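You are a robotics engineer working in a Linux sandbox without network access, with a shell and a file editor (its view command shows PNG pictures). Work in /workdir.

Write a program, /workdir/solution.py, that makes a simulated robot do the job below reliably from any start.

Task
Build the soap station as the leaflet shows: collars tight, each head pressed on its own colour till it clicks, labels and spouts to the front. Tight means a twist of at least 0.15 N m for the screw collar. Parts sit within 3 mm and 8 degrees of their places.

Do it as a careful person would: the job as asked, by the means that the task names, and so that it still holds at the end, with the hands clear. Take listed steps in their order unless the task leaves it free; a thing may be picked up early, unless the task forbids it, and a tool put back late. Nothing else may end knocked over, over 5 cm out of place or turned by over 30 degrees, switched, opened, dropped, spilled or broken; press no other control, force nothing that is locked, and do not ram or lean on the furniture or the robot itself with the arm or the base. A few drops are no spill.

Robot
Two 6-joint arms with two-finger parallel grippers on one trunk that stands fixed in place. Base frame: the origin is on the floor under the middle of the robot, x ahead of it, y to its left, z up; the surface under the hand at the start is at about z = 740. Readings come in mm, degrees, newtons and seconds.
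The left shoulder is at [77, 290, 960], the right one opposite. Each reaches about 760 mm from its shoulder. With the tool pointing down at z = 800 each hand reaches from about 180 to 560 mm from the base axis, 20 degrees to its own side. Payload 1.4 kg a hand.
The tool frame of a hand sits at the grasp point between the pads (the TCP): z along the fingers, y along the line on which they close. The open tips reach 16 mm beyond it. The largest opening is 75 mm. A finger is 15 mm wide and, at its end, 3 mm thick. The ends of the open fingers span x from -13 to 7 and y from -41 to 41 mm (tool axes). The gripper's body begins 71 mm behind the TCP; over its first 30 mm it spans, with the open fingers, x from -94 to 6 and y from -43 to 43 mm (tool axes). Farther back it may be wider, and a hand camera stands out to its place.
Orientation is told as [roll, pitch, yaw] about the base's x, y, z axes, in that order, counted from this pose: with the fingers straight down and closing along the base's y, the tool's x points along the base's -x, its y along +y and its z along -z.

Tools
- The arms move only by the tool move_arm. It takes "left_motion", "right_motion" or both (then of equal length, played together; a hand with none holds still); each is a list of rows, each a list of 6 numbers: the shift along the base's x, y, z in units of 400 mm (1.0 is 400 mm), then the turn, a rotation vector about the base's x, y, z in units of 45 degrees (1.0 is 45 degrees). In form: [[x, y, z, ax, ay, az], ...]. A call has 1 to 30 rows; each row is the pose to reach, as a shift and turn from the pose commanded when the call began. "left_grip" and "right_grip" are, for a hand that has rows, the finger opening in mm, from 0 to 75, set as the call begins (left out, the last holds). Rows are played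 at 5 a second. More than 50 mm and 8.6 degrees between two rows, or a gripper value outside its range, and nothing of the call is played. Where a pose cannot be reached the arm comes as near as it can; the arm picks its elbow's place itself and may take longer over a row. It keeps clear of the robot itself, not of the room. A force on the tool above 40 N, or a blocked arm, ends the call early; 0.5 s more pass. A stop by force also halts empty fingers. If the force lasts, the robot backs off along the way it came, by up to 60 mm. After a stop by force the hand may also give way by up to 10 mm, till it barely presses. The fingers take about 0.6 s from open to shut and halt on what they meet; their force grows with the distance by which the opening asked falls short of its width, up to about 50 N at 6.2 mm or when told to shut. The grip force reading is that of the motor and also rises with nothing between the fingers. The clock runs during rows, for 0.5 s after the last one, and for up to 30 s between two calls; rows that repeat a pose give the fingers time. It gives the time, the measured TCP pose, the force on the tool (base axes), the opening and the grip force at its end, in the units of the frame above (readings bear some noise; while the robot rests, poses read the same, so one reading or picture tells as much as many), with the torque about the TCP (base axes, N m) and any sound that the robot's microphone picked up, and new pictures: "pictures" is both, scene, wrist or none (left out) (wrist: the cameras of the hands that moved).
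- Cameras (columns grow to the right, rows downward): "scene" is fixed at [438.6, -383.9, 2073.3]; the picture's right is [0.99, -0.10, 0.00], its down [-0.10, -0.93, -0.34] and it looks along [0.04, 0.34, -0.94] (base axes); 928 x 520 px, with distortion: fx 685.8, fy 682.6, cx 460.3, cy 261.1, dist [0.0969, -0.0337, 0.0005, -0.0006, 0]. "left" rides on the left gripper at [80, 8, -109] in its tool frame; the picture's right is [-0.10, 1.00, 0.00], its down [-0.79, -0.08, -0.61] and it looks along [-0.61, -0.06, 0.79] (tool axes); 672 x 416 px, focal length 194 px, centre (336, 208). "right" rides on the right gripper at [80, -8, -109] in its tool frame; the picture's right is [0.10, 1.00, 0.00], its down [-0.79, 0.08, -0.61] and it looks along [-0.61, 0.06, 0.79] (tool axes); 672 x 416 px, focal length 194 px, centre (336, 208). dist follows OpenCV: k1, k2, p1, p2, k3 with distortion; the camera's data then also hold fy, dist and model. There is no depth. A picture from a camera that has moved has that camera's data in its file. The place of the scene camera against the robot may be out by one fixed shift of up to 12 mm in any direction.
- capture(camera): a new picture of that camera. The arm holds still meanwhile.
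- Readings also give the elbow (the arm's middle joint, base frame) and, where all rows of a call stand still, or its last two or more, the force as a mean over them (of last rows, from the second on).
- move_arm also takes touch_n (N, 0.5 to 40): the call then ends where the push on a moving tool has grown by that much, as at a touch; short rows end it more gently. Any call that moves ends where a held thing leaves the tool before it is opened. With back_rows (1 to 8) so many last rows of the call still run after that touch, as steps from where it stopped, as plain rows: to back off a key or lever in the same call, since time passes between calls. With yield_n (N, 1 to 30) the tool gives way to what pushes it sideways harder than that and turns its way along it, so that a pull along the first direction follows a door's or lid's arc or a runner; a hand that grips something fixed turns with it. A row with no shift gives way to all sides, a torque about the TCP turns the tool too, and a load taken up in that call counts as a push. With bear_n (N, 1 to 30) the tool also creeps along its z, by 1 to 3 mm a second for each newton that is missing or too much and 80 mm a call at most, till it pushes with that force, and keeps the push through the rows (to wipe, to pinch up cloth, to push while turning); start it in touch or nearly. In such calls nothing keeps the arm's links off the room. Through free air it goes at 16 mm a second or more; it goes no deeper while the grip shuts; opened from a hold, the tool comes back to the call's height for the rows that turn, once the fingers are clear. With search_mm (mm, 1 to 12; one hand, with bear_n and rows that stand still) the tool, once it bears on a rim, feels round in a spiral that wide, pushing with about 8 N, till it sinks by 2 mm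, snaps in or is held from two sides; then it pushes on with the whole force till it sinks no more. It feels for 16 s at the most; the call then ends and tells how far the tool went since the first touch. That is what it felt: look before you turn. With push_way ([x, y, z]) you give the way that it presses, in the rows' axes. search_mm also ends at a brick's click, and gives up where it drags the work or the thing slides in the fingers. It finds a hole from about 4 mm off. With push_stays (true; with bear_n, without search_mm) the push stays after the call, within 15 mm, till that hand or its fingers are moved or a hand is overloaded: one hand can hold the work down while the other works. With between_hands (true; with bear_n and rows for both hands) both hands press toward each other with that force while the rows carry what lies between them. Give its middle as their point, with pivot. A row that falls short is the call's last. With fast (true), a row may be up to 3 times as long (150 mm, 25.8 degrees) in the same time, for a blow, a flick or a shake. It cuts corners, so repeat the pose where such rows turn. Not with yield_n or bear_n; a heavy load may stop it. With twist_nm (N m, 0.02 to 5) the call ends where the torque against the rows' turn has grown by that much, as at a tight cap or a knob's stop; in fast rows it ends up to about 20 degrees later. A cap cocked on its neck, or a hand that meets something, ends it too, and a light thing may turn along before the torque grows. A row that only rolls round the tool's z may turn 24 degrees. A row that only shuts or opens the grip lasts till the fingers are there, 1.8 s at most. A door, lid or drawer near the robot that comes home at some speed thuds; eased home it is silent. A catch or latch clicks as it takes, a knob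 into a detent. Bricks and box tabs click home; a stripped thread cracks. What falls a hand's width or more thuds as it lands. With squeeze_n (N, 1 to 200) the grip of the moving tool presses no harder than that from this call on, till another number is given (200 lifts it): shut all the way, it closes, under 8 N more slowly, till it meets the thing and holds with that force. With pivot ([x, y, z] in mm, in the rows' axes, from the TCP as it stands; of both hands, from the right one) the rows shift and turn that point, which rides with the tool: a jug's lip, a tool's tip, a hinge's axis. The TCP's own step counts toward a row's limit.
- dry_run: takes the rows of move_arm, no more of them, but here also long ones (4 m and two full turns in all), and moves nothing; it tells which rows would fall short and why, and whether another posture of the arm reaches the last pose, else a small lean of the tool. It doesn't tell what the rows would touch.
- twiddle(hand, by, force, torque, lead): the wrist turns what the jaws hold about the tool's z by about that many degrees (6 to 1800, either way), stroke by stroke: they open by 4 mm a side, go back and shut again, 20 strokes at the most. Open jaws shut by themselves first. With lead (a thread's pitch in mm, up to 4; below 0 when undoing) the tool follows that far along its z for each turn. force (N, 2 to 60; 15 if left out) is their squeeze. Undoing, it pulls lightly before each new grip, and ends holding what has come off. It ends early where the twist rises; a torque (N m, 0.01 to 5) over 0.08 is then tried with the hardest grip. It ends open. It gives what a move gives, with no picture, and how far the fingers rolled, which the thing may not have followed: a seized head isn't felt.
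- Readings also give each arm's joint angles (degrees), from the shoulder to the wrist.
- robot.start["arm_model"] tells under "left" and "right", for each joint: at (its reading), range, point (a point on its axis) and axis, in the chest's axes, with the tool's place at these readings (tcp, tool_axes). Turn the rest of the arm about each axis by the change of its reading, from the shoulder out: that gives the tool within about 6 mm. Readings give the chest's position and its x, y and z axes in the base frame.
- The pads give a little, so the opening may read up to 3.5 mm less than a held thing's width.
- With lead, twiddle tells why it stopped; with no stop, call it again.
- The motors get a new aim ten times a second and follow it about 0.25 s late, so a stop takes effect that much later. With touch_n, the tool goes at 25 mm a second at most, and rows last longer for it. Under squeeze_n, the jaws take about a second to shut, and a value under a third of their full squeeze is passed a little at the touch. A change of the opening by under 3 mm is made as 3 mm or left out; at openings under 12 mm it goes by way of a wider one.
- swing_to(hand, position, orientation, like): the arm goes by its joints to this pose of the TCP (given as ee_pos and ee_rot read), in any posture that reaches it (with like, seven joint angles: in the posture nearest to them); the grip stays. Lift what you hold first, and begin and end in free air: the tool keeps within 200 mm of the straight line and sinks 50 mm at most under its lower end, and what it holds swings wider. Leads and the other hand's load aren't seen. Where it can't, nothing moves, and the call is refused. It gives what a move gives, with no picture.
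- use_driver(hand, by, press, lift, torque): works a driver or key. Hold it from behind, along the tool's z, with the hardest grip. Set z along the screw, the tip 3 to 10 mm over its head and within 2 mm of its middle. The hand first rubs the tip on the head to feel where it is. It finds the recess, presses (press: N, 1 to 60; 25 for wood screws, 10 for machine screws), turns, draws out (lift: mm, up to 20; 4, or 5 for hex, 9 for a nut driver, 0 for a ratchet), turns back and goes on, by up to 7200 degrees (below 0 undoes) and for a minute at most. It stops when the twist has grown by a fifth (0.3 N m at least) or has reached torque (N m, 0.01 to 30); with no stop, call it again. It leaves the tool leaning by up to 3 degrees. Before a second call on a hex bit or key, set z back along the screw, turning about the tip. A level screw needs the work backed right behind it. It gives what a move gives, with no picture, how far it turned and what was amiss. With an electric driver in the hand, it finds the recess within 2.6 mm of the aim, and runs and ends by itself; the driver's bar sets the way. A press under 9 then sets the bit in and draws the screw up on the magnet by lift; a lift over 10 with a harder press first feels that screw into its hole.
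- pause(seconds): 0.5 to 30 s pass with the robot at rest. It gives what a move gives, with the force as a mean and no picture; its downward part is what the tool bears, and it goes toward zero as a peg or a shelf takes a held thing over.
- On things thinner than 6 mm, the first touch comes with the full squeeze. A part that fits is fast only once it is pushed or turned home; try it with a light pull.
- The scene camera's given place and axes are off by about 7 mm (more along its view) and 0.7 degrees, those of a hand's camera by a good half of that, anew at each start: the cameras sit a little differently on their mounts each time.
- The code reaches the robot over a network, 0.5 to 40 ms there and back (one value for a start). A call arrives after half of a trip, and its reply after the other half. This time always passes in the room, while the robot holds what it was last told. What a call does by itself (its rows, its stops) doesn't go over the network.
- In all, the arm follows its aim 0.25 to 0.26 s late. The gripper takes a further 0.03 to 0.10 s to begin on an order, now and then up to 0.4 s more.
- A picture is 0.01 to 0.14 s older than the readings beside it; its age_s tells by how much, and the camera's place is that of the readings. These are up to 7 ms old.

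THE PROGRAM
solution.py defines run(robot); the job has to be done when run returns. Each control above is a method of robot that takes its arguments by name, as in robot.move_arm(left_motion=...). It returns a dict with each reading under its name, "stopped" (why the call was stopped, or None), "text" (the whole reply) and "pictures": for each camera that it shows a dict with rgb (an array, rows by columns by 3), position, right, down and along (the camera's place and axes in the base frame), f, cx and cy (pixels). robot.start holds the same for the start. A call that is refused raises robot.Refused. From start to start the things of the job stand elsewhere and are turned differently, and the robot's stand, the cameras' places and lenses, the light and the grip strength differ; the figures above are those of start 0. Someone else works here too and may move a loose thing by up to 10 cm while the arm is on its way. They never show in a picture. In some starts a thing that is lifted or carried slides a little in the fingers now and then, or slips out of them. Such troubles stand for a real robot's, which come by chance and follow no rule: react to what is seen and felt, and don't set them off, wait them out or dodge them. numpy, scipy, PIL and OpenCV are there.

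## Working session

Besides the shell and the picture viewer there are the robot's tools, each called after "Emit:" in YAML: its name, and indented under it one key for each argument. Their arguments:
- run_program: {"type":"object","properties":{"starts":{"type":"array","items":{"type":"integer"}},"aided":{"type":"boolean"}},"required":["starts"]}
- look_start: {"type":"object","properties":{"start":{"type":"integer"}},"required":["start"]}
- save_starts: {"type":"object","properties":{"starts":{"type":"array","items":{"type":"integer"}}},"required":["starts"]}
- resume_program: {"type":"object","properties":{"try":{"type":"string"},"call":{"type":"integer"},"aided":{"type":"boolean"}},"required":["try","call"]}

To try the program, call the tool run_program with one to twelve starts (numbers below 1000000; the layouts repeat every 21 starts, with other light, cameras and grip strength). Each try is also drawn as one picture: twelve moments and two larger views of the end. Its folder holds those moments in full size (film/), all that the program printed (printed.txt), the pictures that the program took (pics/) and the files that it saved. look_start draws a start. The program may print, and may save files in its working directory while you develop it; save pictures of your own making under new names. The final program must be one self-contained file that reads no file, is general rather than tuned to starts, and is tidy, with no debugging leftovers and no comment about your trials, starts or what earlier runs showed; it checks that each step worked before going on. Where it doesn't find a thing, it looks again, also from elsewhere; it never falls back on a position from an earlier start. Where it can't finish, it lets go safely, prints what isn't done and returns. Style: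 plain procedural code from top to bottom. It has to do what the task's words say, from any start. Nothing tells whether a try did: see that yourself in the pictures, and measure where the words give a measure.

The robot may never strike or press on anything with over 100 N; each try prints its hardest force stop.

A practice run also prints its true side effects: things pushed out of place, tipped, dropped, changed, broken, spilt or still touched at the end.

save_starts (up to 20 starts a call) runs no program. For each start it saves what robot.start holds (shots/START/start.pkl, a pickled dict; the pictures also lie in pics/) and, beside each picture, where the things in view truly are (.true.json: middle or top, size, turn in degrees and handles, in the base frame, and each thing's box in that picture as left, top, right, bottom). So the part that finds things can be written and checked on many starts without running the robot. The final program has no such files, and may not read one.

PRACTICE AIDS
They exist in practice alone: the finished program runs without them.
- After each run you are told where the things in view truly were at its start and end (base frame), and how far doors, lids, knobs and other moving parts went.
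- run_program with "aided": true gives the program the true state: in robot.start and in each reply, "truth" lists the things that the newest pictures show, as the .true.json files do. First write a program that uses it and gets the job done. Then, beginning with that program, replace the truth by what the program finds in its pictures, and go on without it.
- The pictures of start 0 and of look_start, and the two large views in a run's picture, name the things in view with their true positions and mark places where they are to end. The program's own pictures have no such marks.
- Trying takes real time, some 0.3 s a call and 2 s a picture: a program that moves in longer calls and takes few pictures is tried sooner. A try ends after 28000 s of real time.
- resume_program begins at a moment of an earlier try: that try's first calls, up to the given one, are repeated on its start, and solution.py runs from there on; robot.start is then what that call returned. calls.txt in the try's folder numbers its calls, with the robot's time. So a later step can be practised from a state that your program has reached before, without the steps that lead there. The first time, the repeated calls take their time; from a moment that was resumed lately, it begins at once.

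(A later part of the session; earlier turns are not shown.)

```bash
cd /workdir && cat src/10_poses.py src/20_shapes.py
```

```text
"""Build the soap station: bottles, locking bar, pump inserts, collars, pump heads.

Lengths are in mm and angles in degrees; a pose is a 4x4 matrix. Things are found by laying
models of their shapes on the hand cameras' pictures. The holder also serves as the gauge by
which the arms' readings are corrected.
"""
import itertools
import math

import cv2
import numpy as np
from scipy import ndimage
from scipy.linalg import block_diag
from scipy.optimize import least_squares
from scipy.spatial import ConvexHull
from scipy.spatial.transform import Rotation

TABLE = 740.0
SIDE = {'left': 1.0, 'right': -1.0}
COLOURS = ('purple', 'orange', 'teal')

JOB = {}      # the robot and its latest reply
ARMS = {}     # for each hand: its errors, its camera's mount, its command, what it holds
THINGS = {}   # for each thing that has been found: its kind, shape and pose


class Trouble(Exception):
    """A step did not work; it may be tried again."""


class Stuck(Exception):
    """The job can't be finished."""


# ---------------------------------------------------------------- poses

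DOWN = np.diag([-1.0, 1.0, -1.0, 1.0])


def shift(x=0.0, y=0.0, z=0.0):
    T = np.eye(4)
    T[:3, 3] = x, y, z
    return T


def turn(axis, angle):
    i, j = {'x': (1, 2), 'y': (2, 0), 'z': (0, 1)}[axis]
    c, s = math.cos(math.radians(angle)), math.sin(math.radians(angle))
    T = np.eye(4)
    T[i, i], T[i, j], T[j, i], T[j, j] = c, -s, s, c
    return T


def inverse(T):
    back = np.eye(4)
    back[:3, :3] = T[:3, :3].T
    back[:3, 3] = -T[:3, :3].T @ T[:3, 3]
    return back


def twist(six):
    """The pose for a rotation vector and a shift."""
    T = shift(*six[3:])
    T[:3, :3] = cv2.Rodrigues(np.radians(np.array(six[:3], float)))[0]
    return T


def untwist(T):
    return np.r_[Rotation.from_matrix(T[:3, :3]).as_rotvec(degrees=True), T[:3, 3]]


def moved(T, points):
    return np.asarray(points, float) @ T[:3, :3].T + T[:3, 3]


def wrapped(angle, period=360.0):
    return (angle + period / 2) % period - period / 2


def heading(T):
    return math.degrees(math.atan2(T[1, 0], T[0, 0]))


def slant(T):
    """How far a pose's z is from upright."""
    return math.degrees(math.acos(np.clip(T[2, 2], -1, 1)))


def upright(T, z):
    return shift(T[0, 3], T[1, 3], z) @ turn('z', heading(T))


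def raised(T, by):
    return shift(z=by) @ T


def apart(A, B):
    return float(np.linalg.norm(A[:3, 3] - B[:3, 3]))


def aim(point, yaw, lean=0.0, tilt=0.0):
    """A tool pose. Lean tips the fingers away from the camera, tilt along their closing line."""
    return shift(*point) @ turn('z', yaw) @ turn('y', -lean) @ turn('x', tilt) @ DOWN


def spread(sigmas, frame=np.eye(4)):
    """The covariance of a small twist, given its deviations in a frame with this pose."""
    R, (x, y, z) = frame[:3, :3], frame[:3, 3]
    lever = np.radians(np.array([[0, -z, y], [z, 0, -x], [-y, x, 0]]))
    carry = np.block([[R, np.zeros((3, 3))], [lever @ R, R]])
    return carry @ np.diag(np.square(sigmas)) @ carry.T


# ---------------------------------------------------------------- the arms' geometry

JOINTS_LOW = np.array([-148, -88, 14, -88, 2, -118.0])
JOINTS_HIGH = np.array([173, 118, 175, 88, 178, 118.0])
UPPER_ARM, FOREARM = 264.0, math.hypot(245, 60)


def shoulder(hand):
    return shift(60, 300 * SIDE[hand], 960)


def forward(hand, q):
    """The tool's pose, from the shoulder, for six joint angles."""
    s = SIDE[hand]
    return (turn('z', -s * q[0]) @ shift(20) @ turn('y', q[1]) @ shift(z=UPPER_ARM) @ turn('y', q[2] - 90)
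            @ shift(245, 0, 60) @ turn('y', q[3]) @ shift(74) @ turn('z', s * (q[4] - 90))
            @ turn('x', -s * q[5]) @ shift(166.3, 0, -44) @ turn('y', 90))


def backward(hand, T):
    """The joint angles for a tool pose given from the shoulder, and the reach left over."""
    s = SIDE[hand]
    wrist = T[:3, 3] - T[:3, :3] @ (44, 0, 166.3)
    azimuth = math.degrees(math.atan2(wrist[1], wrist[0]))
    local = turn('z', -azimuth) @ T
    yaw = math.degrees(math.asin(max(-1.0, min(1.0, local[1, 2]))))
    pitch = math.atan2(-local[2, 2], local[0, 2])
    out = math.hypot(wrist[0], wrist[1]) - 20 - 74 * math.cos(pitch)
    up = wrist[2] + 74 * math.sin(pitch)
    span = math.hypot(out, up)
    bend = math.acos(max(-1.0, min(1.0, (span ** 2 - UPPER_ARM ** 2 - FOREARM ** 2) / (2 * UPPER_ARM * FOREARM))))
    lift = math.atan2(out, up) - math.atan2(FOREARM * math.sin(bend), UPPER_ARM + FOREARM * math.cos(bend))
    lift, elbow, pitch = map(math.degrees, (lift, bend + math.atan2(60, 245), pitch))
    rest = turn('z', -yaw) @ turn('y', -pitch) @ local
    roll = math.degrees(math.atan2(rest[2, 1], rest[1, 1]))
    q = np.array([-s * azimuth, lift, elbow, pitch - lift - elbow + 90, 90 + s * yaw, -s * roll])
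    return q, UPPER_ARM + FOREARM - span


def true_pose(hand, q, errors):
    """Where the tool truly is. The errors are those of the joints, the shoulder and the tool."""
    return shoulder(hand) @ twist(errors[6:12]) @ forward(hand, q + errors[:6]) @ twist(errors[12:])


def set_errors(hand, errors):
    ARMS[hand].update(errors=errors, from_room=inverse(shoulder(hand) @ twist(errors[6:12])),
                      from_tool=inverse(twist(errors[12:])))


def joints_for(hand, T):
    """The joint readings at which the tool truly has this pose, and the reach left over."""
    arm = ARMS[hand]
    q, spare = backward(hand, arm['from_room'] @ T @ arm['from_tool'])
    return q - arm['errors'][:6], spare


def leeway(hand, T):
    """How well a pose is within the arm's range: the least margin, in mm or degrees."""
    q, spare = joints_for(hand, T)
    return min(spare, (q - JOINTS_LOW).min(), (JOINTS_HIGH - q).min())


def read_pose(hand):
    reply = JOB['reply']
    roll, pitch, yaw = reply[hand + '_ee_rot']
    return aim(reply[hand + '_ee_pos'], yaw, -pitch, roll)


def read_joints(hand):
    return backward(hand, inverse(shoulder(hand)) @ read_pose(hand))[0]


def tool(hand):
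    return true_pose(hand, read_joints(hand), ARMS[hand]['errors'])
# ---------------------------------------------------------------- shapes

FLOOR = 12.0          # the holder's floor above the table
PITCH = 75.0          # from one pocket to the next
NECK_TOP = 118.0      # above a bottle's foot
BAR_HOLE = 14.5
BAR_SEAT = 102.0      # the posts' shoulders above the table


def solid(corners, paint, step=3.0, holes=()):
    """A convex solid with points along its edges and the normals of the faces that meet there.

    Holes, as (x, radius), go right through it along z.
    """
    corners = np.array(corners, float)
    hull = ConvexHull(corners)
    samples = []
    for face, (triangle, neighbours) in enumerate(zip(hull.simplices, hull.neighbors)):
        for k, other in enumerate(neighbours):
            first, second = hull.equations[face, :3], hull.equations[other, :3]
            if other > face and first @ second < 0.9999:
                a, b = corners[np.delete(triangle, k)]
                length = np.linalg.norm(b - a)
                count = max(1, round(length / step))
                samples += [np.r_[a + (b - a) * (i + 0.5) / count, (b - a) / length, first, second, length / count]
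                            for i in range(count)]
    for (x, radius), (z, up) in itertools.product(holes, ((corners[:, 2].min(), -1), (corners[:, 2].max(), 1))):
        count = round(radius * 5)
        for c, s in ((math.cos(a), math.sin(a)) for a in np.arange(count) * 2 * math.pi / count):
            samples.append(np.r_[x + radius * c, radius * s, z, -s, c, 0, 0, 0, up, -c, -s, 0, 2 * math.pi / 5])
    samples = np.array(samples)
    middle = (corners.min(0) + corners.max(0)) / 2
    return dict(paint=paint, holes=holes, corners=corners[hull.vertices], planes=np.unique(hull.equations.round(6), axis=0),
                middle=middle, radius=np.linalg.norm(corners - middle, axis=1).max(), points=samples[:, :3],
                tangents=samples[:, 3:6], first=samples[:, 6:9], second=samples[:, 9:12], lengths=samples[:, 12])


def box(xs, ys, zs, paint):
    return solid(list(itertools.product(xs, ys, zs)), paint)


def lathe(profile, paint, x=0.0, y=0.0, sides=20):
    """A round solid from (radius, height) pairs."""
    widen = 2 / (1 + math.cos(math.pi / sides))
    return solid([(x + widen * r * math.cos(a), y + widen * r * math.sin(a), z) for r, z in profile
                  for a in np.arange(sides) * 2 * math.pi / sides], paint, 2.0)


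def disc(radius, z, paint, x=0.0):
    return lathe([(radius, z), (radius, z + 0.1)], paint, x)


def holder_shape():
    """The front, with the name plates, is towards -y."""
    shape = [box((-136.5, 136.5), (-42.8, 42.8), (FLOOR - 0.3, FLOOR), 'steel')]
    wall = [(25.2, FLOOR), (29.5, FLOOR), (29.5, FLOOR + 24.1), (25.2, FLOOR + 21.6)]
    for x, colour in zip((-PITCH, 0, PITCH), COLOURS):
        for yaw in (0, 90, 180, 270):
            shape.append(solid(moved(shift(x) @ turn('z', yaw), [(u, s * u, z) for u, z in wall for s in (-1, 1)]),
                               'black'))
        shape.append(box((x - 23.3, x + 23.3), (-29.8, -29.5), (FLOOR + 1.5, FLOOR + 18), colour))
    for x in (-122, 122):
        shape.append(lathe([(7, FLOOR), (7, BAR_SEAT)], 'post', x))
        shape.append(lathe([(4, BAR_SEAT), (4, 116.3), (2, 118.3)], 'post', x))
    return shape


def bottle_shape(colour):
    """The label is towards -y."""
    corner = [(21 + 3 * math.cos(a) - inset, 21 + 3 * math.sin(a) - inset, z) for a in np.radians([0, 45, 90])
              for z, inset in ((0, 1.5), (2, 0), (87.5, 0), (89.5, 1.5))]
    return [solid(np.vstack([moved(turn('z', yaw), corner) for yaw in (0, 90, 180, 270)]), colour),
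            lathe([(12, 89.5), (12, NECK_TOP + 0.3)], colour), disc(8.2, NECK_TOP + 0.3, 'hole'),
            box((-19.5, 19.5), (-24.2, -24), (33, 77), 'label')]


def insert_shape():
    """Heights count from the underside of the flange."""
    return [lathe([(12.1, 0), (12.1, 2)], 'white'), lathe([(6.5, 2), (6.5, 18.7)], 'white'),
            lathe([(3.4, 18.7), (3.4, 32)], 'white'), lathe([(7.2, -28), (7.2, 0)], 'white'),
            lathe([(2.8, -95), (2.8, -28)], 'white')]


def collar_shape():
    return [lathe([(16.5, 0), (16.5, 17), (15.7, 18)], 'chrome'), disc(15.7, 18, 'mirror'), disc(7.3, 18.1, 'bore')]


def head_shape(colour):
    """The spout is towards -y."""
    return [lathe([(11.4, 0), (11.4, 10)], colour), lathe([(13.5, 10), (13.5, 16.7), (12.5, 17.7)], colour),
            box((-4, 4), (-40, 0), (12.3, 16.8), colour)]


def bar_shape():
    return [solid(list(itertools.product((-135, 135), (-21, 21), (0, 10.9))), 'black',
                  holes=[(x, BAR_HOLE) for x in (-PITCH, 0, PITCH)])]


def rest_shape():
    return [box((-106, 106), (-6, 6), (0, 12), 'wood')] + [box((x - 6, x + 6), (-30, 30), (0, 12), 'wood')
                                                           for x in (-100, 100)]


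def block_shape():
    return [box((-90, 90), (-27.5, 27.5), (0, 100), 'wood')]


def leaflet_shape():
    """It leans back, towards +y, from its lower edge."""
    return [box((-210, 210), (0, 30), (0, 3), 'paper'),
            solid([(x, y, z) for x in (-210, 210) for y, z in ((0, 0), (135, 265), (135, 0))], 'label', 9)]


def stand_shape():
    return [box((-62, 182), (-388, 388), (832, 896), 'black')]


# The room that each kind takes up, as upright prisms with rounded corners:
# x, y, half length, half width, corner radius, bottom, top.
BULK = dict(
    holder=[(0, 0, 137, 43, 0, 0, FLOOR), (0, 0, 105, 30, 0, 0, 37),
            (-122, 0, 7, 7, 7, 0, BAR_SEAT), (122, 0, 7, 7, 7, 0, BAR_SEAT),
            (-122, 0, 4, 4, 4, 0, 119), (122, 0, 4, 4, 4, 0, 119)],
    bottle=[(0, 0, 24, 24, 3, 0, 89.5), (0, 0, 12, 12, 12, 0, NECK_TOP)],
    bar=[(0, 0, 135, 21, 0, 0, 11)],
    rest=[(0, 0, 106, 6, 0, 0, 12), (-100, 0, 6, 30, 0, 0, 12), (100, 0, 6, 30, 0, 0, 12)],
    block=[(0, 0, 90, 27.5, 0, 0, 100)],
    leaflet=[(0, z / 2 + 50, 220, 60, 0, z, z + 45) for z in range(0, 270, 45)],
    stand=[(60, 0, 122, 388, 0, 832, 896), (60, 300, 50, 50, 50, 832, 1010), (60, -300, 50, 50, 50, 832, 1010)],
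    insert=[(0, 0, 12, 12, 12, 0, 2), (0, 0, 6.5, 6.5, 6.5, -95, 18.5), (0, 0, 3.5, 3.5, 3.5, 0, 31.5)],
    collar=[(0, 0, 16.5, 16.5, 16.5, 0, 18)],
    head=[(0, 0, 13.5, 13.5, 13.5, 0, 18), (0, -20, 4, 20, 0, 12, 17)])

# A finger from its tip back, as (z, least x, thickness); its flat side is at x = 7.5.
FINGER = ((17, -7, 2.5), (-13, -28, 6.5), (-54, -88, 24), (-71, -92, 24))

# The fingers' outlines as the left hand's camera sees them, in the tool's axes with the jaws shut.
FINGER_OUTLINES = {
    -1: [(-27.2, -23.7, -61.7), (7.3, -23.9, -61.6), (7.6, -23.5, -54), (7.6, -6.4, -13.4), (7.3, -2.1, 11.6),
         (5.5, -1.4, 18.5), (-6.7, -0.3, 15.2), (-50.7, -2.7, -34.6)],
    1: [(-42, 1, -25.2), (-7.1, -0.7, 14.6), (3.6, 0.1, 18), (6.7, 1.4, 14.3), (7.4, 6, -13.5),
        (7.1, 21.6, -50.1), (4.6, 23.5, -68.5), (-37.3, 24.8, -67.5)]}


def finger_shape(side, grown=0.0):
    return [solid([(x, side * y, z + grown) for z, back, thick in pair for x in (back - grown, 7.5 + grown)
                   for y in (-grown, thick + grown)], 'hand') for pair in zip(FINGER, FINGER[1:])]


def skin(shape, step):
    """Points all over the solids of a shape, about a step apart."""
    points = []
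    for piece in shape:
        for a, b, c in piece['corners'][ConvexHull(piece['corners']).simplices]:
            n = int(max(np.linalg.norm(b - a), np.linalg.norm(c - a), np.linalg.norm(c - b)) / step * 2) + 1
            points += [a + (b - a) * i / n + (c - a) * j / n for i in range(n + 1) for j in range(n + 1 - i)]
    points = np.vstack([piece['corners'] for piece in shape] + [points])
    return points[np.unique(np.round(points / step), axis=0, return_index=True)[1]]


PALM = [box((-94, 8), (-45, 45), (-101, -66), 'hand'), lathe([(31, -240), (31, -101)], 'hand', -44, 0, 10)]
FINGER_MASKS = {side: finger_shape(side, 1.2) for side in (-1, 1)}
FINGER_SKINS = {side: np.vstack([skin(finger_shape(side)[:1], 4), skin(finger_shape(side)[1:], 9)]) for side in (-1, 1)}
PALM_SKINS = {hand: skin(PALM + [box((-15, 75), (3 * s, 13 * s), (-131, -117), 'hand'),
                                 box((73, 100), (-5 * s, 21 * s), (-131, -103), 'hand')], 13)
              for hand, s in SIDE.items()}


def add_thing(name, kind, pose=None, colour=None):
    """Note a thing. Its pose is None while it is not known. It may sit on a base; its seat is its pose there."""
    shapes = dict(holder=holder_shape, bottle=bottle_shape, bar=bar_shape, rest=rest_shape, block=block_shape,
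                  insert=insert_shape, collar=collar_shape, head=head_shape, leaflet=leaflet_shape, stand=stand_shape)
    shape = shapes[kind](colour) if colour else shapes[kind]()
    size = max(np.linalg.norm(piece['corners'], axis=1).max() for piece in shape)
    THINGS[name] = dict(name=name, kind=kind, colour=colour, shape=shape, size=size, pose=pose, last=pose,
                        hand=None, base=None, seat=None, votes=0)
    return THINGS[name]


def group(base):
    """A thing and all that sits on it, each with its pose on the base."""
    return [(base, np.eye(4))] + [(thing, thing['seat']) for thing in THINGS.values() if thing['base'] == base['name']]


def set_pose(base, pose):
    for thing, seat in group(base):
        thing['pose'] = None if pose is None else pose @ seat
        thing['last'] = thing['last'] if pose is None else thing['pose']


def set_seat(thing, base, seat):
    thing.update(base=base['name'], seat=seat)
    set_pose(base, base['pose'])
```

```bash
cd /workdir && cat src/30_fit.py src/40_find.py
```

```text
# ---------------------------------------------------------------- laying shapes on pictures

# Brightness, red less green, and yellow less blue, all relative to the table top.
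PAINTS = dict(table=(1, 0, 0), steel=(0.85, 0.04, -0.2), post=(0.9, 0.03, -0.13), black=(0.15, 0, -0.03),
              purple=(0.38, 0.28, -0.18), orange=(0.58, 0.43, 0.56), teal=(0.45, -0.43, -0.33), wood=(0.6, 0.2, 0.3),
              white=(0.95, 0, -0.15), label=(1, 0, -0.1), paper=(1, 0, -0.12), hand=(0.15, 0, 0), hole=(0.1, 0, 0),
              chrome=(0.8, 0, -0.1), mirror=(0.7, 0, -0.1), bore=(0.15, 0, 0))
CHANGEABLE = ('post', 'white', 'chrome', 'mirror', 'bore')   # may look lighter or darker than their surroundings
TONE_WEIGHTS = np.array([1, 2, 2.0])


def project(view, points):
    """Pixels for points in the camera's axes."""
    return points[..., :2] / np.maximum(points[..., 2:], 1e-3) * view['f'] + view['centre']


def rays(view, pixels):
    return np.c_[(pixels - view['centre']) / view['f'], np.ones(len(pixels))]


def sample(image, pixels):
    pixels = pixels.astype(np.float32)
    return cv2.remap(image, pixels[..., 0], pixels[..., 1], cv2.INTER_LINEAR, borderMode=cv2.BORDER_REPLICATE)


def tones_of(rgb):
    """The picture in the tones of PAINTS. The table is the bright, yellowish bulk of its upper half."""
    some = rgb[2:len(rgb) // 2, 2::4].reshape(-1, 3).astype(np.float32)
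    some = some[some.sum(1) >= np.median(some.sum(1))]
    yellow = (some[:, 0] + some[:, 1]) / 2 / (some[:, 2] + 1)
    low, high = np.percentile(yellow, (40, 85))
    c = rgb / np.maximum(np.median(some[(yellow >= low) & (yellow <= high)], axis=0), 1)
    return np.dstack([c.mean(2), c[..., 0] - c[..., 1], (c[..., 0] + c[..., 1]) / 2 - c[..., 2]]).astype(np.float32)


def make_view(hand, picture):
    """A picture with the readings and the holding that go with it."""
    return dict(hand=hand, tones=tones_of(picture['rgb']), f=picture['f'],
                centre=np.array([picture['cx'], picture['cy']]) - 0.5, joints=read_joints(hand),
                opening=JOB['reply'][hand + '_opening'], held=ARMS[hand]['held'], grasp=ARMS[hand]['grasp'])


def camera(view):
    arm = ARMS[view['hand']]
    return true_pose(view['hand'], view['joints'], arm['errors']) @ arm['mount']


def hand_pieces(view):
    """The solids of the hand, each with its pose in the camera's axes."""
    T = inverse(ARMS[view['hand']]['mount'])
    return [(T, piece) for piece in PALM] + [(T @ shift(y=side * view['opening'] / 2), piece)
                                             for side in (-1, 1) for piece in FINGER_MASKS[side]]


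def surroundings(view, without=()):
    """The solids of the hand and of the known things, each with its pose in the camera's axes."""
    pieces, from_room = hand_pieces(view), inverse(camera(view))
    for name, thing in THINGS.items():
        if name in without:
            continue
        if name == view['held']:
            T = inverse(view['grasp'] @ ARMS[view['hand']]['mount'])
        elif thing['hand'] is None and thing['pose'] is not None:
            T = from_room @ thing['pose']
        else:
            continue
        pieces += [(T, piece) for piece in thing['shape']]
    return pieces


def cast(directions, pieces):
    """For each ray: the depth and the number of the first piece that it meets, or -1."""
    depth, hit = np.full(len(directions), np.inf), np.full(len(directions), -1)
    units = directions / np.linalg.norm(directions, axis=1, keepdims=True)
    for number, (T, piece) in enumerate(pieces):
        middle = moved(T, piece['middle'])
        near = np.flatnonzero(middle @ middle - (units @ middle) ** 2 < piece['radius'] ** 2)
        if len(near):
            normals = piece['planes'][:, :3] @ T[:3, :3].T
            slope = directions[near] @ normals.T + 1e-12
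            at = (normals @ T[:3, 3] - piece['planes'][:, 3]) / slope
            enter, leave = np.where(slope < 0, at, 0).max(1), np.where(slope > 0, at, np.inf).min(1)
            first = (enter < leave) & (enter > 0) & (enter < depth[near])
            for x, radius in piece['holes']:
                ends = [moved(inverse(T), directions[near] * np.minimum(t, 1e4)[:, None]) for t in (enter, leave)]
                first &= np.maximum(*(np.hypot(end[:, 0] - x, end[:, 1]) for end in ends)) > radius
            depth[near[first]], hit[near[first]] = enter[first], number
    return depth, hit


def across(view, points, tangents):
    """Pixels of points on edges, the edges' normals in the picture, and pixels per mm along them."""
    pixels = project(view, points)
    along = (project(view, points + 0.1 * tangents) - pixels) * 10
    scale = np.linalg.norm(along, axis=1) + 1e-9
    return pixels, np.c_[along[:, 1], -along[:, 0]] / scale[:, None], scale


def in_picture(view, points, border=4):
    pixels = project(view, points)
    height, width = view['tones'].shape[:2]
    return (points[..., 2] > 15) & (np.abs(pixels - (width / 2, height / 2)) < (width / 2 - border, height / 2 - border)).all(-1)


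def outline(view, own, others):
    """Points on the visible outlines of the own pieces, with the paints on both sides."""
    found = []
    for number, (T, piece) in enumerate(own):
        sight = inverse(T)[:3, 3] - piece['points']
        rim = ((sight * piece['first']).sum(1) > 0) != ((sight * piece['second']).sum(1) > 0)
        found.append(np.c_[moved(T, piece['points'][rim]), piece['tangents'][rim] @ T[:3, :3].T,
                           (piece['first'] + piece['second'])[rim] @ T[:3, :3].T, piece['lengths'][rim],
                           np.full(rim.sum(), number)])
    found = np.vstack(found)
    found = found[in_picture(view, found[:, :3])]
    points, outward, numbers = found[:, :3], found[:, 6:9], found[:, 10].astype(int)
    pixels, normals, scale = across(view, points, found[:, 3:6])
    normals *= np.sign(((project(view, points + 0.1 * outward) - pixels) * normals).sum(1))[:, None]
    pieces = own + others
    depth, hit = cast(rays(view, np.vstack([pixels + k * normals for k in (0, -0.7, 0.7, 2)])), pieces)
    paints = np.array([piece['paint'] for _, piece in pieces] + ['table'])
    _, inner, outer, beyond = paints[hit.reshape(4, -1)]
    clear = ((depth[:len(points)] > points[:, 2] - 0.5) & (inner == paints[numbers]) & (outer != inner)
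             & (beyond == outer) & (outer != 'hand'))
    edges = dict(points=points, pixels=pixels, normals=normals, inner=inner, outer=outer,
                 weights=np.minimum(found[:, 9] * scale / 3, 1))
    return {key: value[clear] for key, value in edges.items()}


def steps(edges, change):
    """How well changes of tone, several for each edge point, match the paints there; 1 is a fair match."""
    due = np.array([np.subtract(PAINTS[b], PAINTS[a]) for a, b in zip(edges['inner'], edges['outer'])]) * TONE_WEIGHTS
    size = np.linalg.norm(due, axis=1, keepdims=True) + 1e-6
    signed = np.einsum('nsc,nc->ns', change, due / size * TONE_WEIGHTS) / (0.22 * size + 0.03)
    either = np.isin(edges['inner'], CHANGEABLE) & ~np.isin(edges['outer'], ('black', 'hole'))
    return np.where(either[:, None], np.linalg.norm(change * (1, 1.5, 1.5), axis=2) / 0.11, signed)


def crossings(view, edges, reach):
    """Where along each edge point's normal the picture has a matching edge, and how clearly."""
    offsets = np.arange(-reach - 1.5, reach + 1.6, 0.5)
    normals = edges['normals']
    line = edges['pixels'][:, None] + offsets[None, :, None] * normals[:, None]
    beside = np.c_[-normals[:, 1], normals[:, 0]][:, None]
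    tones = sum(sample(view['tones'], line + k * beside) for k in (-1, 0, 1)) / 3
    match = steps(edges, tones[:, 4:] - tones[:, :-4])
    before, here, after = match[:, :-2], match[:, 1:-1], match[:, 2:]
    peak = (here > before) & (here >= after) & (here > 0)
    at = offsets[3:-3] + np.where(peak, 0.25 * (after - before) / np.where(peak, 2 * here - before - after, 1), 0)
    return at, np.where(peak, 1 - 1 / (1 + np.abs(here) ** 3), 0)


def best_slide(view, edges, reach):
    """The shift of the whole outline, in pixels, at which it matches the picture best."""
    smooth = cv2.GaussianBlur(view['tones'], (0, 0), 1.0)
    slides = np.mgrid[-reach:reach + 0.1:1.5, -reach:reach + 0.1:1.5].reshape(2, -1).T
    outer, inner = (sample(smooth, (edges['pixels'] + k * edges['normals'])[:, None] + slides) for k in (1.5, -1.5))
    return slides[(edges['weights'] @ np.clip(steps(edges, outer - inner), -0.5, 2)).argmax()]


def fit(view, guess, trace, prior, reach=6, slide=0):
    """Adjust a pose in the camera's axes until the outline that trace gives for it lies on the picture's edges.

    Gives the pose, the information on it, the doubt that is left, the share of the outline that was
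    found, and its length. A seventh unknown takes up how much blur and sharpening widen the outline.
    """
    T, stiffness, change = guess, np.linalg.inv(block_diag(prior, 0.15 ** 2)), np.zeros(7)
    stages = [(reach, (reach / 1.5, reach / 2, reach / 3, reach / 4)), (4, (2, 1.5, 1.2, 1)), (2, (1, 0.8, 0.7, 0.6))]
    for span, widths in ([(slide, ())] if slide else []) + stages:
        edges = trace(T)
        weights, normals = edges['weights'], edges['normals']
        if weights.sum() < 5:
            return dict(pose=guess, information=np.zeros((6, 6)), doubt=prior, share=0.0, length=0.0)
        local = moved(inverse(T), edges['points'])
        slopes = np.stack([((project(view, moved(T @ twist(d), local)) - edges['pixels']) * normals).sum(1) * 100
                           for d in np.eye(6) * 0.01] + [np.ones(len(local))], 1)
        pull, change[:6] = stiffness[:, :6] @ untwist(inverse(guess) @ T), 0
        if widths:
            at, clearness = crossings(view, edges, span)
        else:
            weighted = slopes.T * weights / 4
            change = np.linalg.solve(weighted @ slopes + stiffness, weighted @ normals @ best_slide(view, edges, span) - pull)
        for width in np.repeat(widths, 2):
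            votes = clearness * np.exp(-0.5 * ((at - (slopes @ change)[:, None]) / width) ** 2)
            total = votes.sum(1)
            weighted = slopes.T * (weights * total / (total + 0.1)) / (2 * width ** 2)
            change = np.linalg.solve(weighted @ slopes + stiffness, weighted @ ((votes * at).sum(1) / (total + 1e-9)) - pull)
        T = T @ twist(change[:6])
    doubt = np.linalg.inv(weighted @ slopes + stiffness)[:6, :6]
    return dict(pose=T, information=np.linalg.inv(doubt) - stiffness[:6, :6], doubt=doubt, length=float(weights.sum()),
                share=float(weights @ np.minimum(total, 1) / weights.sum()))


def fit_things(view, members, guess, doubt, slide=0, sway=(0.15, 0.4)):
    """Fit a rigid group of (thing, pose in the group) in the room; sway is the doubt about the camera's pose."""
    eye = camera(view)
    guess = inverse(eye) @ guess
    others = surroundings(view, [thing['name'] for thing, _ in members])

    def trace(T):
        return outline(view, [(T @ place, piece) for thing, place in members for piece in thing['shape']], others)

    result = fit(view, guess, trace, doubt + spread(np.repeat(sway, 3), inverse(guess)), slide=slide)
    return dict(result, in_camera=result['pose'], pose=eye @ result['pose'])


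def fit_thing(view, thing, doubt, guess=None, **options):
    return fit_things(view, [(thing, np.eye(4))], thing['pose'] if guess is None else guess, doubt, **options)


# ---------------------------------------------------------------- calibration

def finger_edges(view, T):
    """Points on the outlines of the fingers, for a pose of the tool in the camera's axes."""
    s, points, tangents = SIDE[view['hand']], [], []
    for side, chain in FINGER_OUTLINES.items():
        chain = (np.array(chain) + (0, side * view['opening'] / 2, 0)) * (1, s, 1)
        for a, b in zip(chain, chain[1:]):
            length = np.linalg.norm(b - a)
            count = max(1, int(length / 3))
            points += [a + (b - a) * (i + 0.5) / count for i in range(count)]
            tangents += [(b - a) / length * s] * count
    points = moved(T, points)
    pixels, normals, _ = across(view, points, np.array(tangents) @ T[:3, :3].T)
    return dict(points=points, pixels=pixels, normals=normals, weights=np.ones(len(points)),
                inner=np.full(len(points), 'hand'), outer=np.full(len(points), 'table'))


def calibrate_mount(hand, views):
    """Find how the camera sits on the hand. The fingers stand out in the mean of several pictures."""
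    view = dict(views[-1], tones=np.mean([v['tones'] for v in views], axis=0))
    mount = ARMS[hand]['mount']
    result = fit(view, inverse(mount), lambda T: finger_edges(view, T), spread((0.4, 0.4, 0.4, 3, 3, 5), mount), 20)
    if result['share'] < 0.5:
        raise Trouble(f'the {hand} camera does not show its fingers')
    ARMS[hand]['mount'] = inverse(result['pose'])


ERROR_SIZES = np.array([1, 1, 1, 3, 3, 3, 0.7, 0.7, 0.7, 10, 10, 6, 0.2, 0.2, 0.2, 2, 2, 3])


def calibrate_arms(sightings):
    """Find the arms' errors and the holder's pose from (view, fit of the holder) pairs."""
    start = THINGS['holder']['pose']
    scatter = spread((0.1, 0.1, 0.1, 0.4, 0.4, 0.4))
    roots = [np.linalg.cholesky(np.linalg.inv(np.linalg.inv(result['information'] + np.eye(6) * 1e-3) + scatter)).T
             for _, result in sightings]

    def unpack(x):
        return dict(left=x[:18], right=x[18:36]), start @ twist((0, 0, x[36], x[37], x[38], 0))

    def misfit(x):
        errors, holder = unpack(x)
        terms = [x[:36] / np.tile(ERROR_SIZES, 2), x[36:] / 100]
        for (view, result), root in zip(sightings, roots):
            eye = true_pose(view['hand'], view['joints'], errors[view['hand']]) @ ARMS[view['hand']]['mount']
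            terms.append(root @ untwist(inverse(eye @ result['in_camera']) @ holder))
        return np.concatenate(terms)

    first = np.r_[ARMS['left']['errors'], ARMS['right']['errors'], 0, 0, 0]
    errors, THINGS['holder']['pose'] = unpack(least_squares(misfit, first, loss='soft_l1', f_scale=2, ftol=1e-4).x)
    for hand in SIDE:
        set_errors(hand, errors[hand])
# ---------------------------------------------------------------- finding things

# For each paint: the least and the most of brightness, of redness and of yellowness.
TINTS = dict(table=((0.62, -0.08, -0.05), (2, 0.08, 0.17)), black=((0, -0.15, -0.25), (0.33, 0.15, 0.2)),
             purple=((0, 0.17, -1), (2, 2, 0.12)), orange=((0, 0.35, 0.52), (2, 2, 3)), teal=((0, -2, -2), (2, -0.18, -0.04)),
             wood=((0.28, 0.12, 0.2), (2, 0.35, 0.5)), label=((0.5, -0.13, -0.2), (2, 0.13, 0.12)),
             paper=((0.5, -0.1, -0.3), (2, 0.1, -0.045)), white=((0.6, -0.1, -0.3), (2, 0.1, -0.045)),
             bore=((0, -0.15, -0.25), (0.42, 0.22, 0.4)))
CELL = 4.0
PLAN = np.stack(np.meshgrid(np.arange(120, 920, CELL), np.arange(-700, 701, CELL), indexing='ij'), -1)
SYMMETRY = dict(holder=180, bottle=90, bar=180, block=180, collar=1)

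# How each kind may rest on the table, the usual way first.
RESTS = dict(bar=[shift(z=12), shift()],
             bottle=[shift(), shift(-45, 0, 24) @ turn('y', 90)],
             insert=[shift(z=12) @ turn('y', 84.5)],
             collar=[shift()],
             head=[shift(), shift(z=17.7) @ turn('y', 180)])


def painted(view, paint):
    """Which pixels may show this paint. Chrome is whatever does not look like the table."""
    if paint in ('chrome', 'mirror'):
        return 1 - painted(view, 'table')
    tones = view['tones']
    return cv2.inRange(np.dstack([tones[..., 0], tones[..., 1:] / (tones[..., :1] + 0.1)]), *TINTS[paint]) / np.float32(255)


def uncovered(view):
    """Which pixels show neither the hand nor a known thing."""
    mask = np.ones(view['tones'].shape[:2], np.uint8)
    for T, piece in surroundings(view):
        corners = moved(T, piece['corners'])
        if corners[:, 2].max() > 15:
            corners[:, 2] = np.maximum(corners[:, 2], 5)
            cv2.fillConvexPoly(mask, cv2.convexHull(project(view, corners).round().astype(np.int32)), 0)
    return cv2.erode(mask, np.ones((5, 5))).astype(np.float32)


def evidence(views, plan, slices):
    """For each (paint, height), a map over the plan with the share of the views that show the paint there."""
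    sums = np.zeros((len(slices), *plan.shape[:2], 2), np.float32)
    for view in views:
        free, from_room = uncovered(view), inverse(camera(view))
        layers = {paint: np.dstack([painted(view, paint) * free, free]) for paint in {paint for paint, _ in slices}}
        level = (plan @ from_room[:3, :2].T + from_room[:3, 3]).astype(np.float32)
        for total, (paint, z) in zip(sums, slices):
            points = level + np.float32((TABLE + z) * from_room[:3, 2])
            pixels = points[..., :2] / np.maximum(points[..., 2:], 1) * np.float32(view['f']) + np.float32(view['centre'])
            weight = np.minimum(1, (1.3 * view['f']) ** 2 / np.einsum('ijk,ijk->ij', points, points)) * (points[..., 2] > 15)
            total += cv2.remap(layers[paint], pixels, None, cv2.INTER_LINEAR) * weight[..., None]
    return sums[..., 0] / (sums[..., 1] + 0.15)


def stencils(thing, rest):
    """Level cuts through a resting thing, as (paint, height): weights that add up to 1 on it and -1 round it."""
    paint = thing['colour'] or ('black' if thing['kind'] == 'holder' else thing['shape'][0]['paint'])
    pieces = [piece for piece in thing['shape'] if piece['paint'] == paint]
    corners = moved(rest, np.vstack([piece['corners'] for piece in pieces]))
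    half = int(np.hypot(corners[:, 0], corners[:, 1]).max() / CELL) + 6
    x, y = np.mgrid[-half:half + 1, -half:half + 1] * CELL
    cuts = {}
    for z in corners[:, 2].min() + np.ptp(corners[:, 2]) * np.array((0.15, 0.5, 0.83)):
        points = moved(inverse(rest), np.dstack([x, y, np.full(x.shape, z)]))
        inside = np.any([(points @ p['planes'][:, :3].T + p['planes'][:, 3]).max(-1) < 1 for p in pieces], axis=0)
        away = ndimage.distance_transform_edt(~inside) * CELL
        cuts[paint, z] = inside, (away > 5) & (away < 17)
    if thing['kind'] == 'collar' and slant(rest) < 45:
        cuts = {(paint, z): cuts[paint, z], ('bore', 18): (np.hypot(x, y) < 5, np.abs(np.hypot(x, y) - 18) < 6)}
    if thing['kind'] == 'leaflet':
        front, ends = (np.abs(x) < 210) & (np.abs(y + 20) < 16), (np.abs(np.abs(x) - 225) < 10) & (np.abs(y) < 16)
        cuts = {(paint, 2): (inside, front | ends), ('table', 2): (front | ends, inside)}
    return {key: np.float32(on / on.sum() - off / off.sum()) for key, (on, off) in cuts.items() if on.any()}


def candidates(thing, views, rest, count, centre=(450, 0), reach=900):
    """The best few (score, pose) for a thing that rests in this way within reach of a point; 1 is the top score."""
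    cuts = stencils(thing, rest)
    near = np.abs(PLAN - centre) < reach + thing['size']
    plan = PLAN[near[:, 0, 0]][:, near[0, :, 1]]
    maps = evidence(views, plan, list(cuts))
    allowed = (np.linalg.norm(plan - centre, axis=2) < reach) & (np.hypot(plan[..., 0] - 60, np.abs(plan[..., 1]) - 300) < 850)
    period = SYMMETRY.get(thing['kind'], 360) if slant(rest) < 45 else 360
    found = []
    for yaw in range(0, period, 4 if thing['size'] > 130 else 10):
        score = 1
        for chart, cut in zip(maps, cuts.values()):
            turned = cv2.warpAffine(cut, cv2.getRotationMatrix2D((len(cut) // 2,) * 2, yaw, 1), cut.shape)
            score = score * np.maximum(cv2.filter2D(chart, -1, turned), 0.02) ** (1 / len(cuts))
        peaks = np.argwhere((score == cv2.dilate(score, np.ones((9, 9)))) & allowed & (score > 0.1))
        found += [(float(score[i, j]), plan[i, j], yaw) for i, j in peaks]
    best = []
    for score, place, yaw in sorted(found, key=lambda item: -item[0]):
        if len(best) < count and all(math.dist(place, p) > 30 or abs(wrapped(yaw - a, period)) > 25 for _, p, a in best):
            best.append((score, place, yaw))
    return [(score, shift(*place, TABLE) @ turn('z', yaw) @ rest) for score, place, yaw in best]


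def clearest(views, thing, pose, count):
    """The views that show most of a thing's outline at this pose."""
    def length(view):
        T = inverse(camera(view)) @ pose
        if not in_picture(view, T[:3, 3], -40):
            return 0
        return outline(view, [(T, piece) for piece in thing['shape']], hand_pieces(view))['weights'].sum()
    return [view for seen, view in sorted(zip(map(length, views), views), key=lambda item: -item[0])[:count] if seen > 8]


def refined(views, thing, pose, doubt):
    """Fit a thing that rests on the table to several views. Gives its pose and the share of its outline found."""
    found, length = 0.0, 1e-6
    for number, view in enumerate(views + views[:1]):
        result = fit_things(view, group(thing), pose, doubt, slide=0 if number else 9, sway=(0.2, 1))
        pose, doubt = result['pose'], result['doubt'] + on_table(pose, 0.5, 0.5)
        found, length = found + result['share'] * result['length'], length + result['length']
    return pose, found / length


def on_table(pose, place, yaw):
    """The doubt about a thing that can only shift and turn on the table."""
    return spread((0.05, 0.05, yaw, place, place, 0.3), inverse(pose) @ shift(*pose[:3, 3]))


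def turned_like(pose, other):
    """A pose, or the same turned round, whichever is more like another."""
    return pose @ turn('z', 180 * round((heading(other) - heading(pose)) / 180))


def find(thing, views, ways=1, **region):
    """Search the views for a thing on the table, in its first few ways of resting. Tells whether it was found."""
    set_pose(thing, None)
    found = []
    for rest in RESTS.get(thing['kind'], [shift()])[:ways]:
        for score, guess in candidates(thing, views, rest, 6 if thing['kind'] == 'collar' else 3, **region):
            if thing['kind'] in ('holder', 'block') and thing['last'] is not None:
                guess = turned_like(guess, thing['last'])
            pose, share = refined(clearest(views, thing, guess, 3), thing, guess, on_table(guess, 6, 12))
            if score > 0.2 and share > 0.35:
                found.append((score * share, upright(pose @ inverse(rest), TABLE) @ rest))
    if found:
        set_pose(thing, max(found, key=lambda item: item[0])[1])
        thing['votes'] = 0
        if thing['kind'] == 'bar' and thing['pose'][2, 3] > TABLE + 6:
            add_thing('rest', 'rest', upright(thing['pose'], TABLE))
    return bool(found)


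def tally(view, thing, T, paints):
    """How many pixels would show these paints on a thing's front, for a pose in the camera's axes, and how many do."""
    corners = np.vstack([piece['corners'] for piece in thing['shape'] if piece['paint'] in paints])
    sight = inverse(T)[:3, 3] - corners.mean(0)
    pixels = project(view, moved(T, corners)[in_picture(view, moved(T, corners), -60)])
    counts = np.zeros(2)
    if len(pixels) and -sight[1] > 0.3 * np.linalg.norm(sight):
        low, high = np.clip([pixels.min(0), pixels.max(0) + 1], 0, view['tones'].shape[1::-1]).astype(int)
        step = max(1, round(math.sqrt(np.prod(high - low) / 900)))
        rows, columns = np.mgrid[low[1]:high[1]:step, low[0]:high[0]:step].reshape(2, -1)
        own = [(T, piece) for piece in thing['shape']]
        hit = cast(rays(view, np.c_[columns, rows]), own + surroundings(view, [thing['name']]))[1]
        for number, piece in enumerate(thing['shape']):
            if piece['paint'] in paints:
                shown = painted(view, piece['paint'])[rows, columns][hit == number]
                counts += step ** 2 * np.array([len(shown), shown.sum()])
    return counts


def front_votes(thing, view):
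    """For each turn that leaves a bottle's or the holder's outline as it is: how much a view speaks for it."""
    paints, par = (COLOURS, 0.15) if thing['kind'] == 'holder' else (['label'], 0.2)
    result = fit_thing(view, thing, on_table(thing['pose'], 1, 1), slide=15, sway=(0.5, 3))
    due, seen = np.transpose([tally(view, thing, result['in_camera'] @ turn('z', yaw), paints)
                              for yaw in range(0, 360, SYMMETRY[thing['kind']])])
    return (seen / par - due) / (due + 150) * (result['share'] > 0.3)


def find_front(thing, views):
    """Turn a bottle's or the holder's pose so that its label or name plates are most likely in front."""
    votes = thing['votes'] + sum(front_votes(thing, view) for view in views)
    set_pose(thing, thing['pose'] @ turn('z', votes.argmax() * SYMMETRY[thing['kind']]))
    thing['votes'] = np.roll(votes, -votes.argmax())


def front_in_doubt(thing):
    return thing['kind'] in ('holder', 'bottle') and thing['votes'][0] < thing['votes'][1:].max() + 0.5
```

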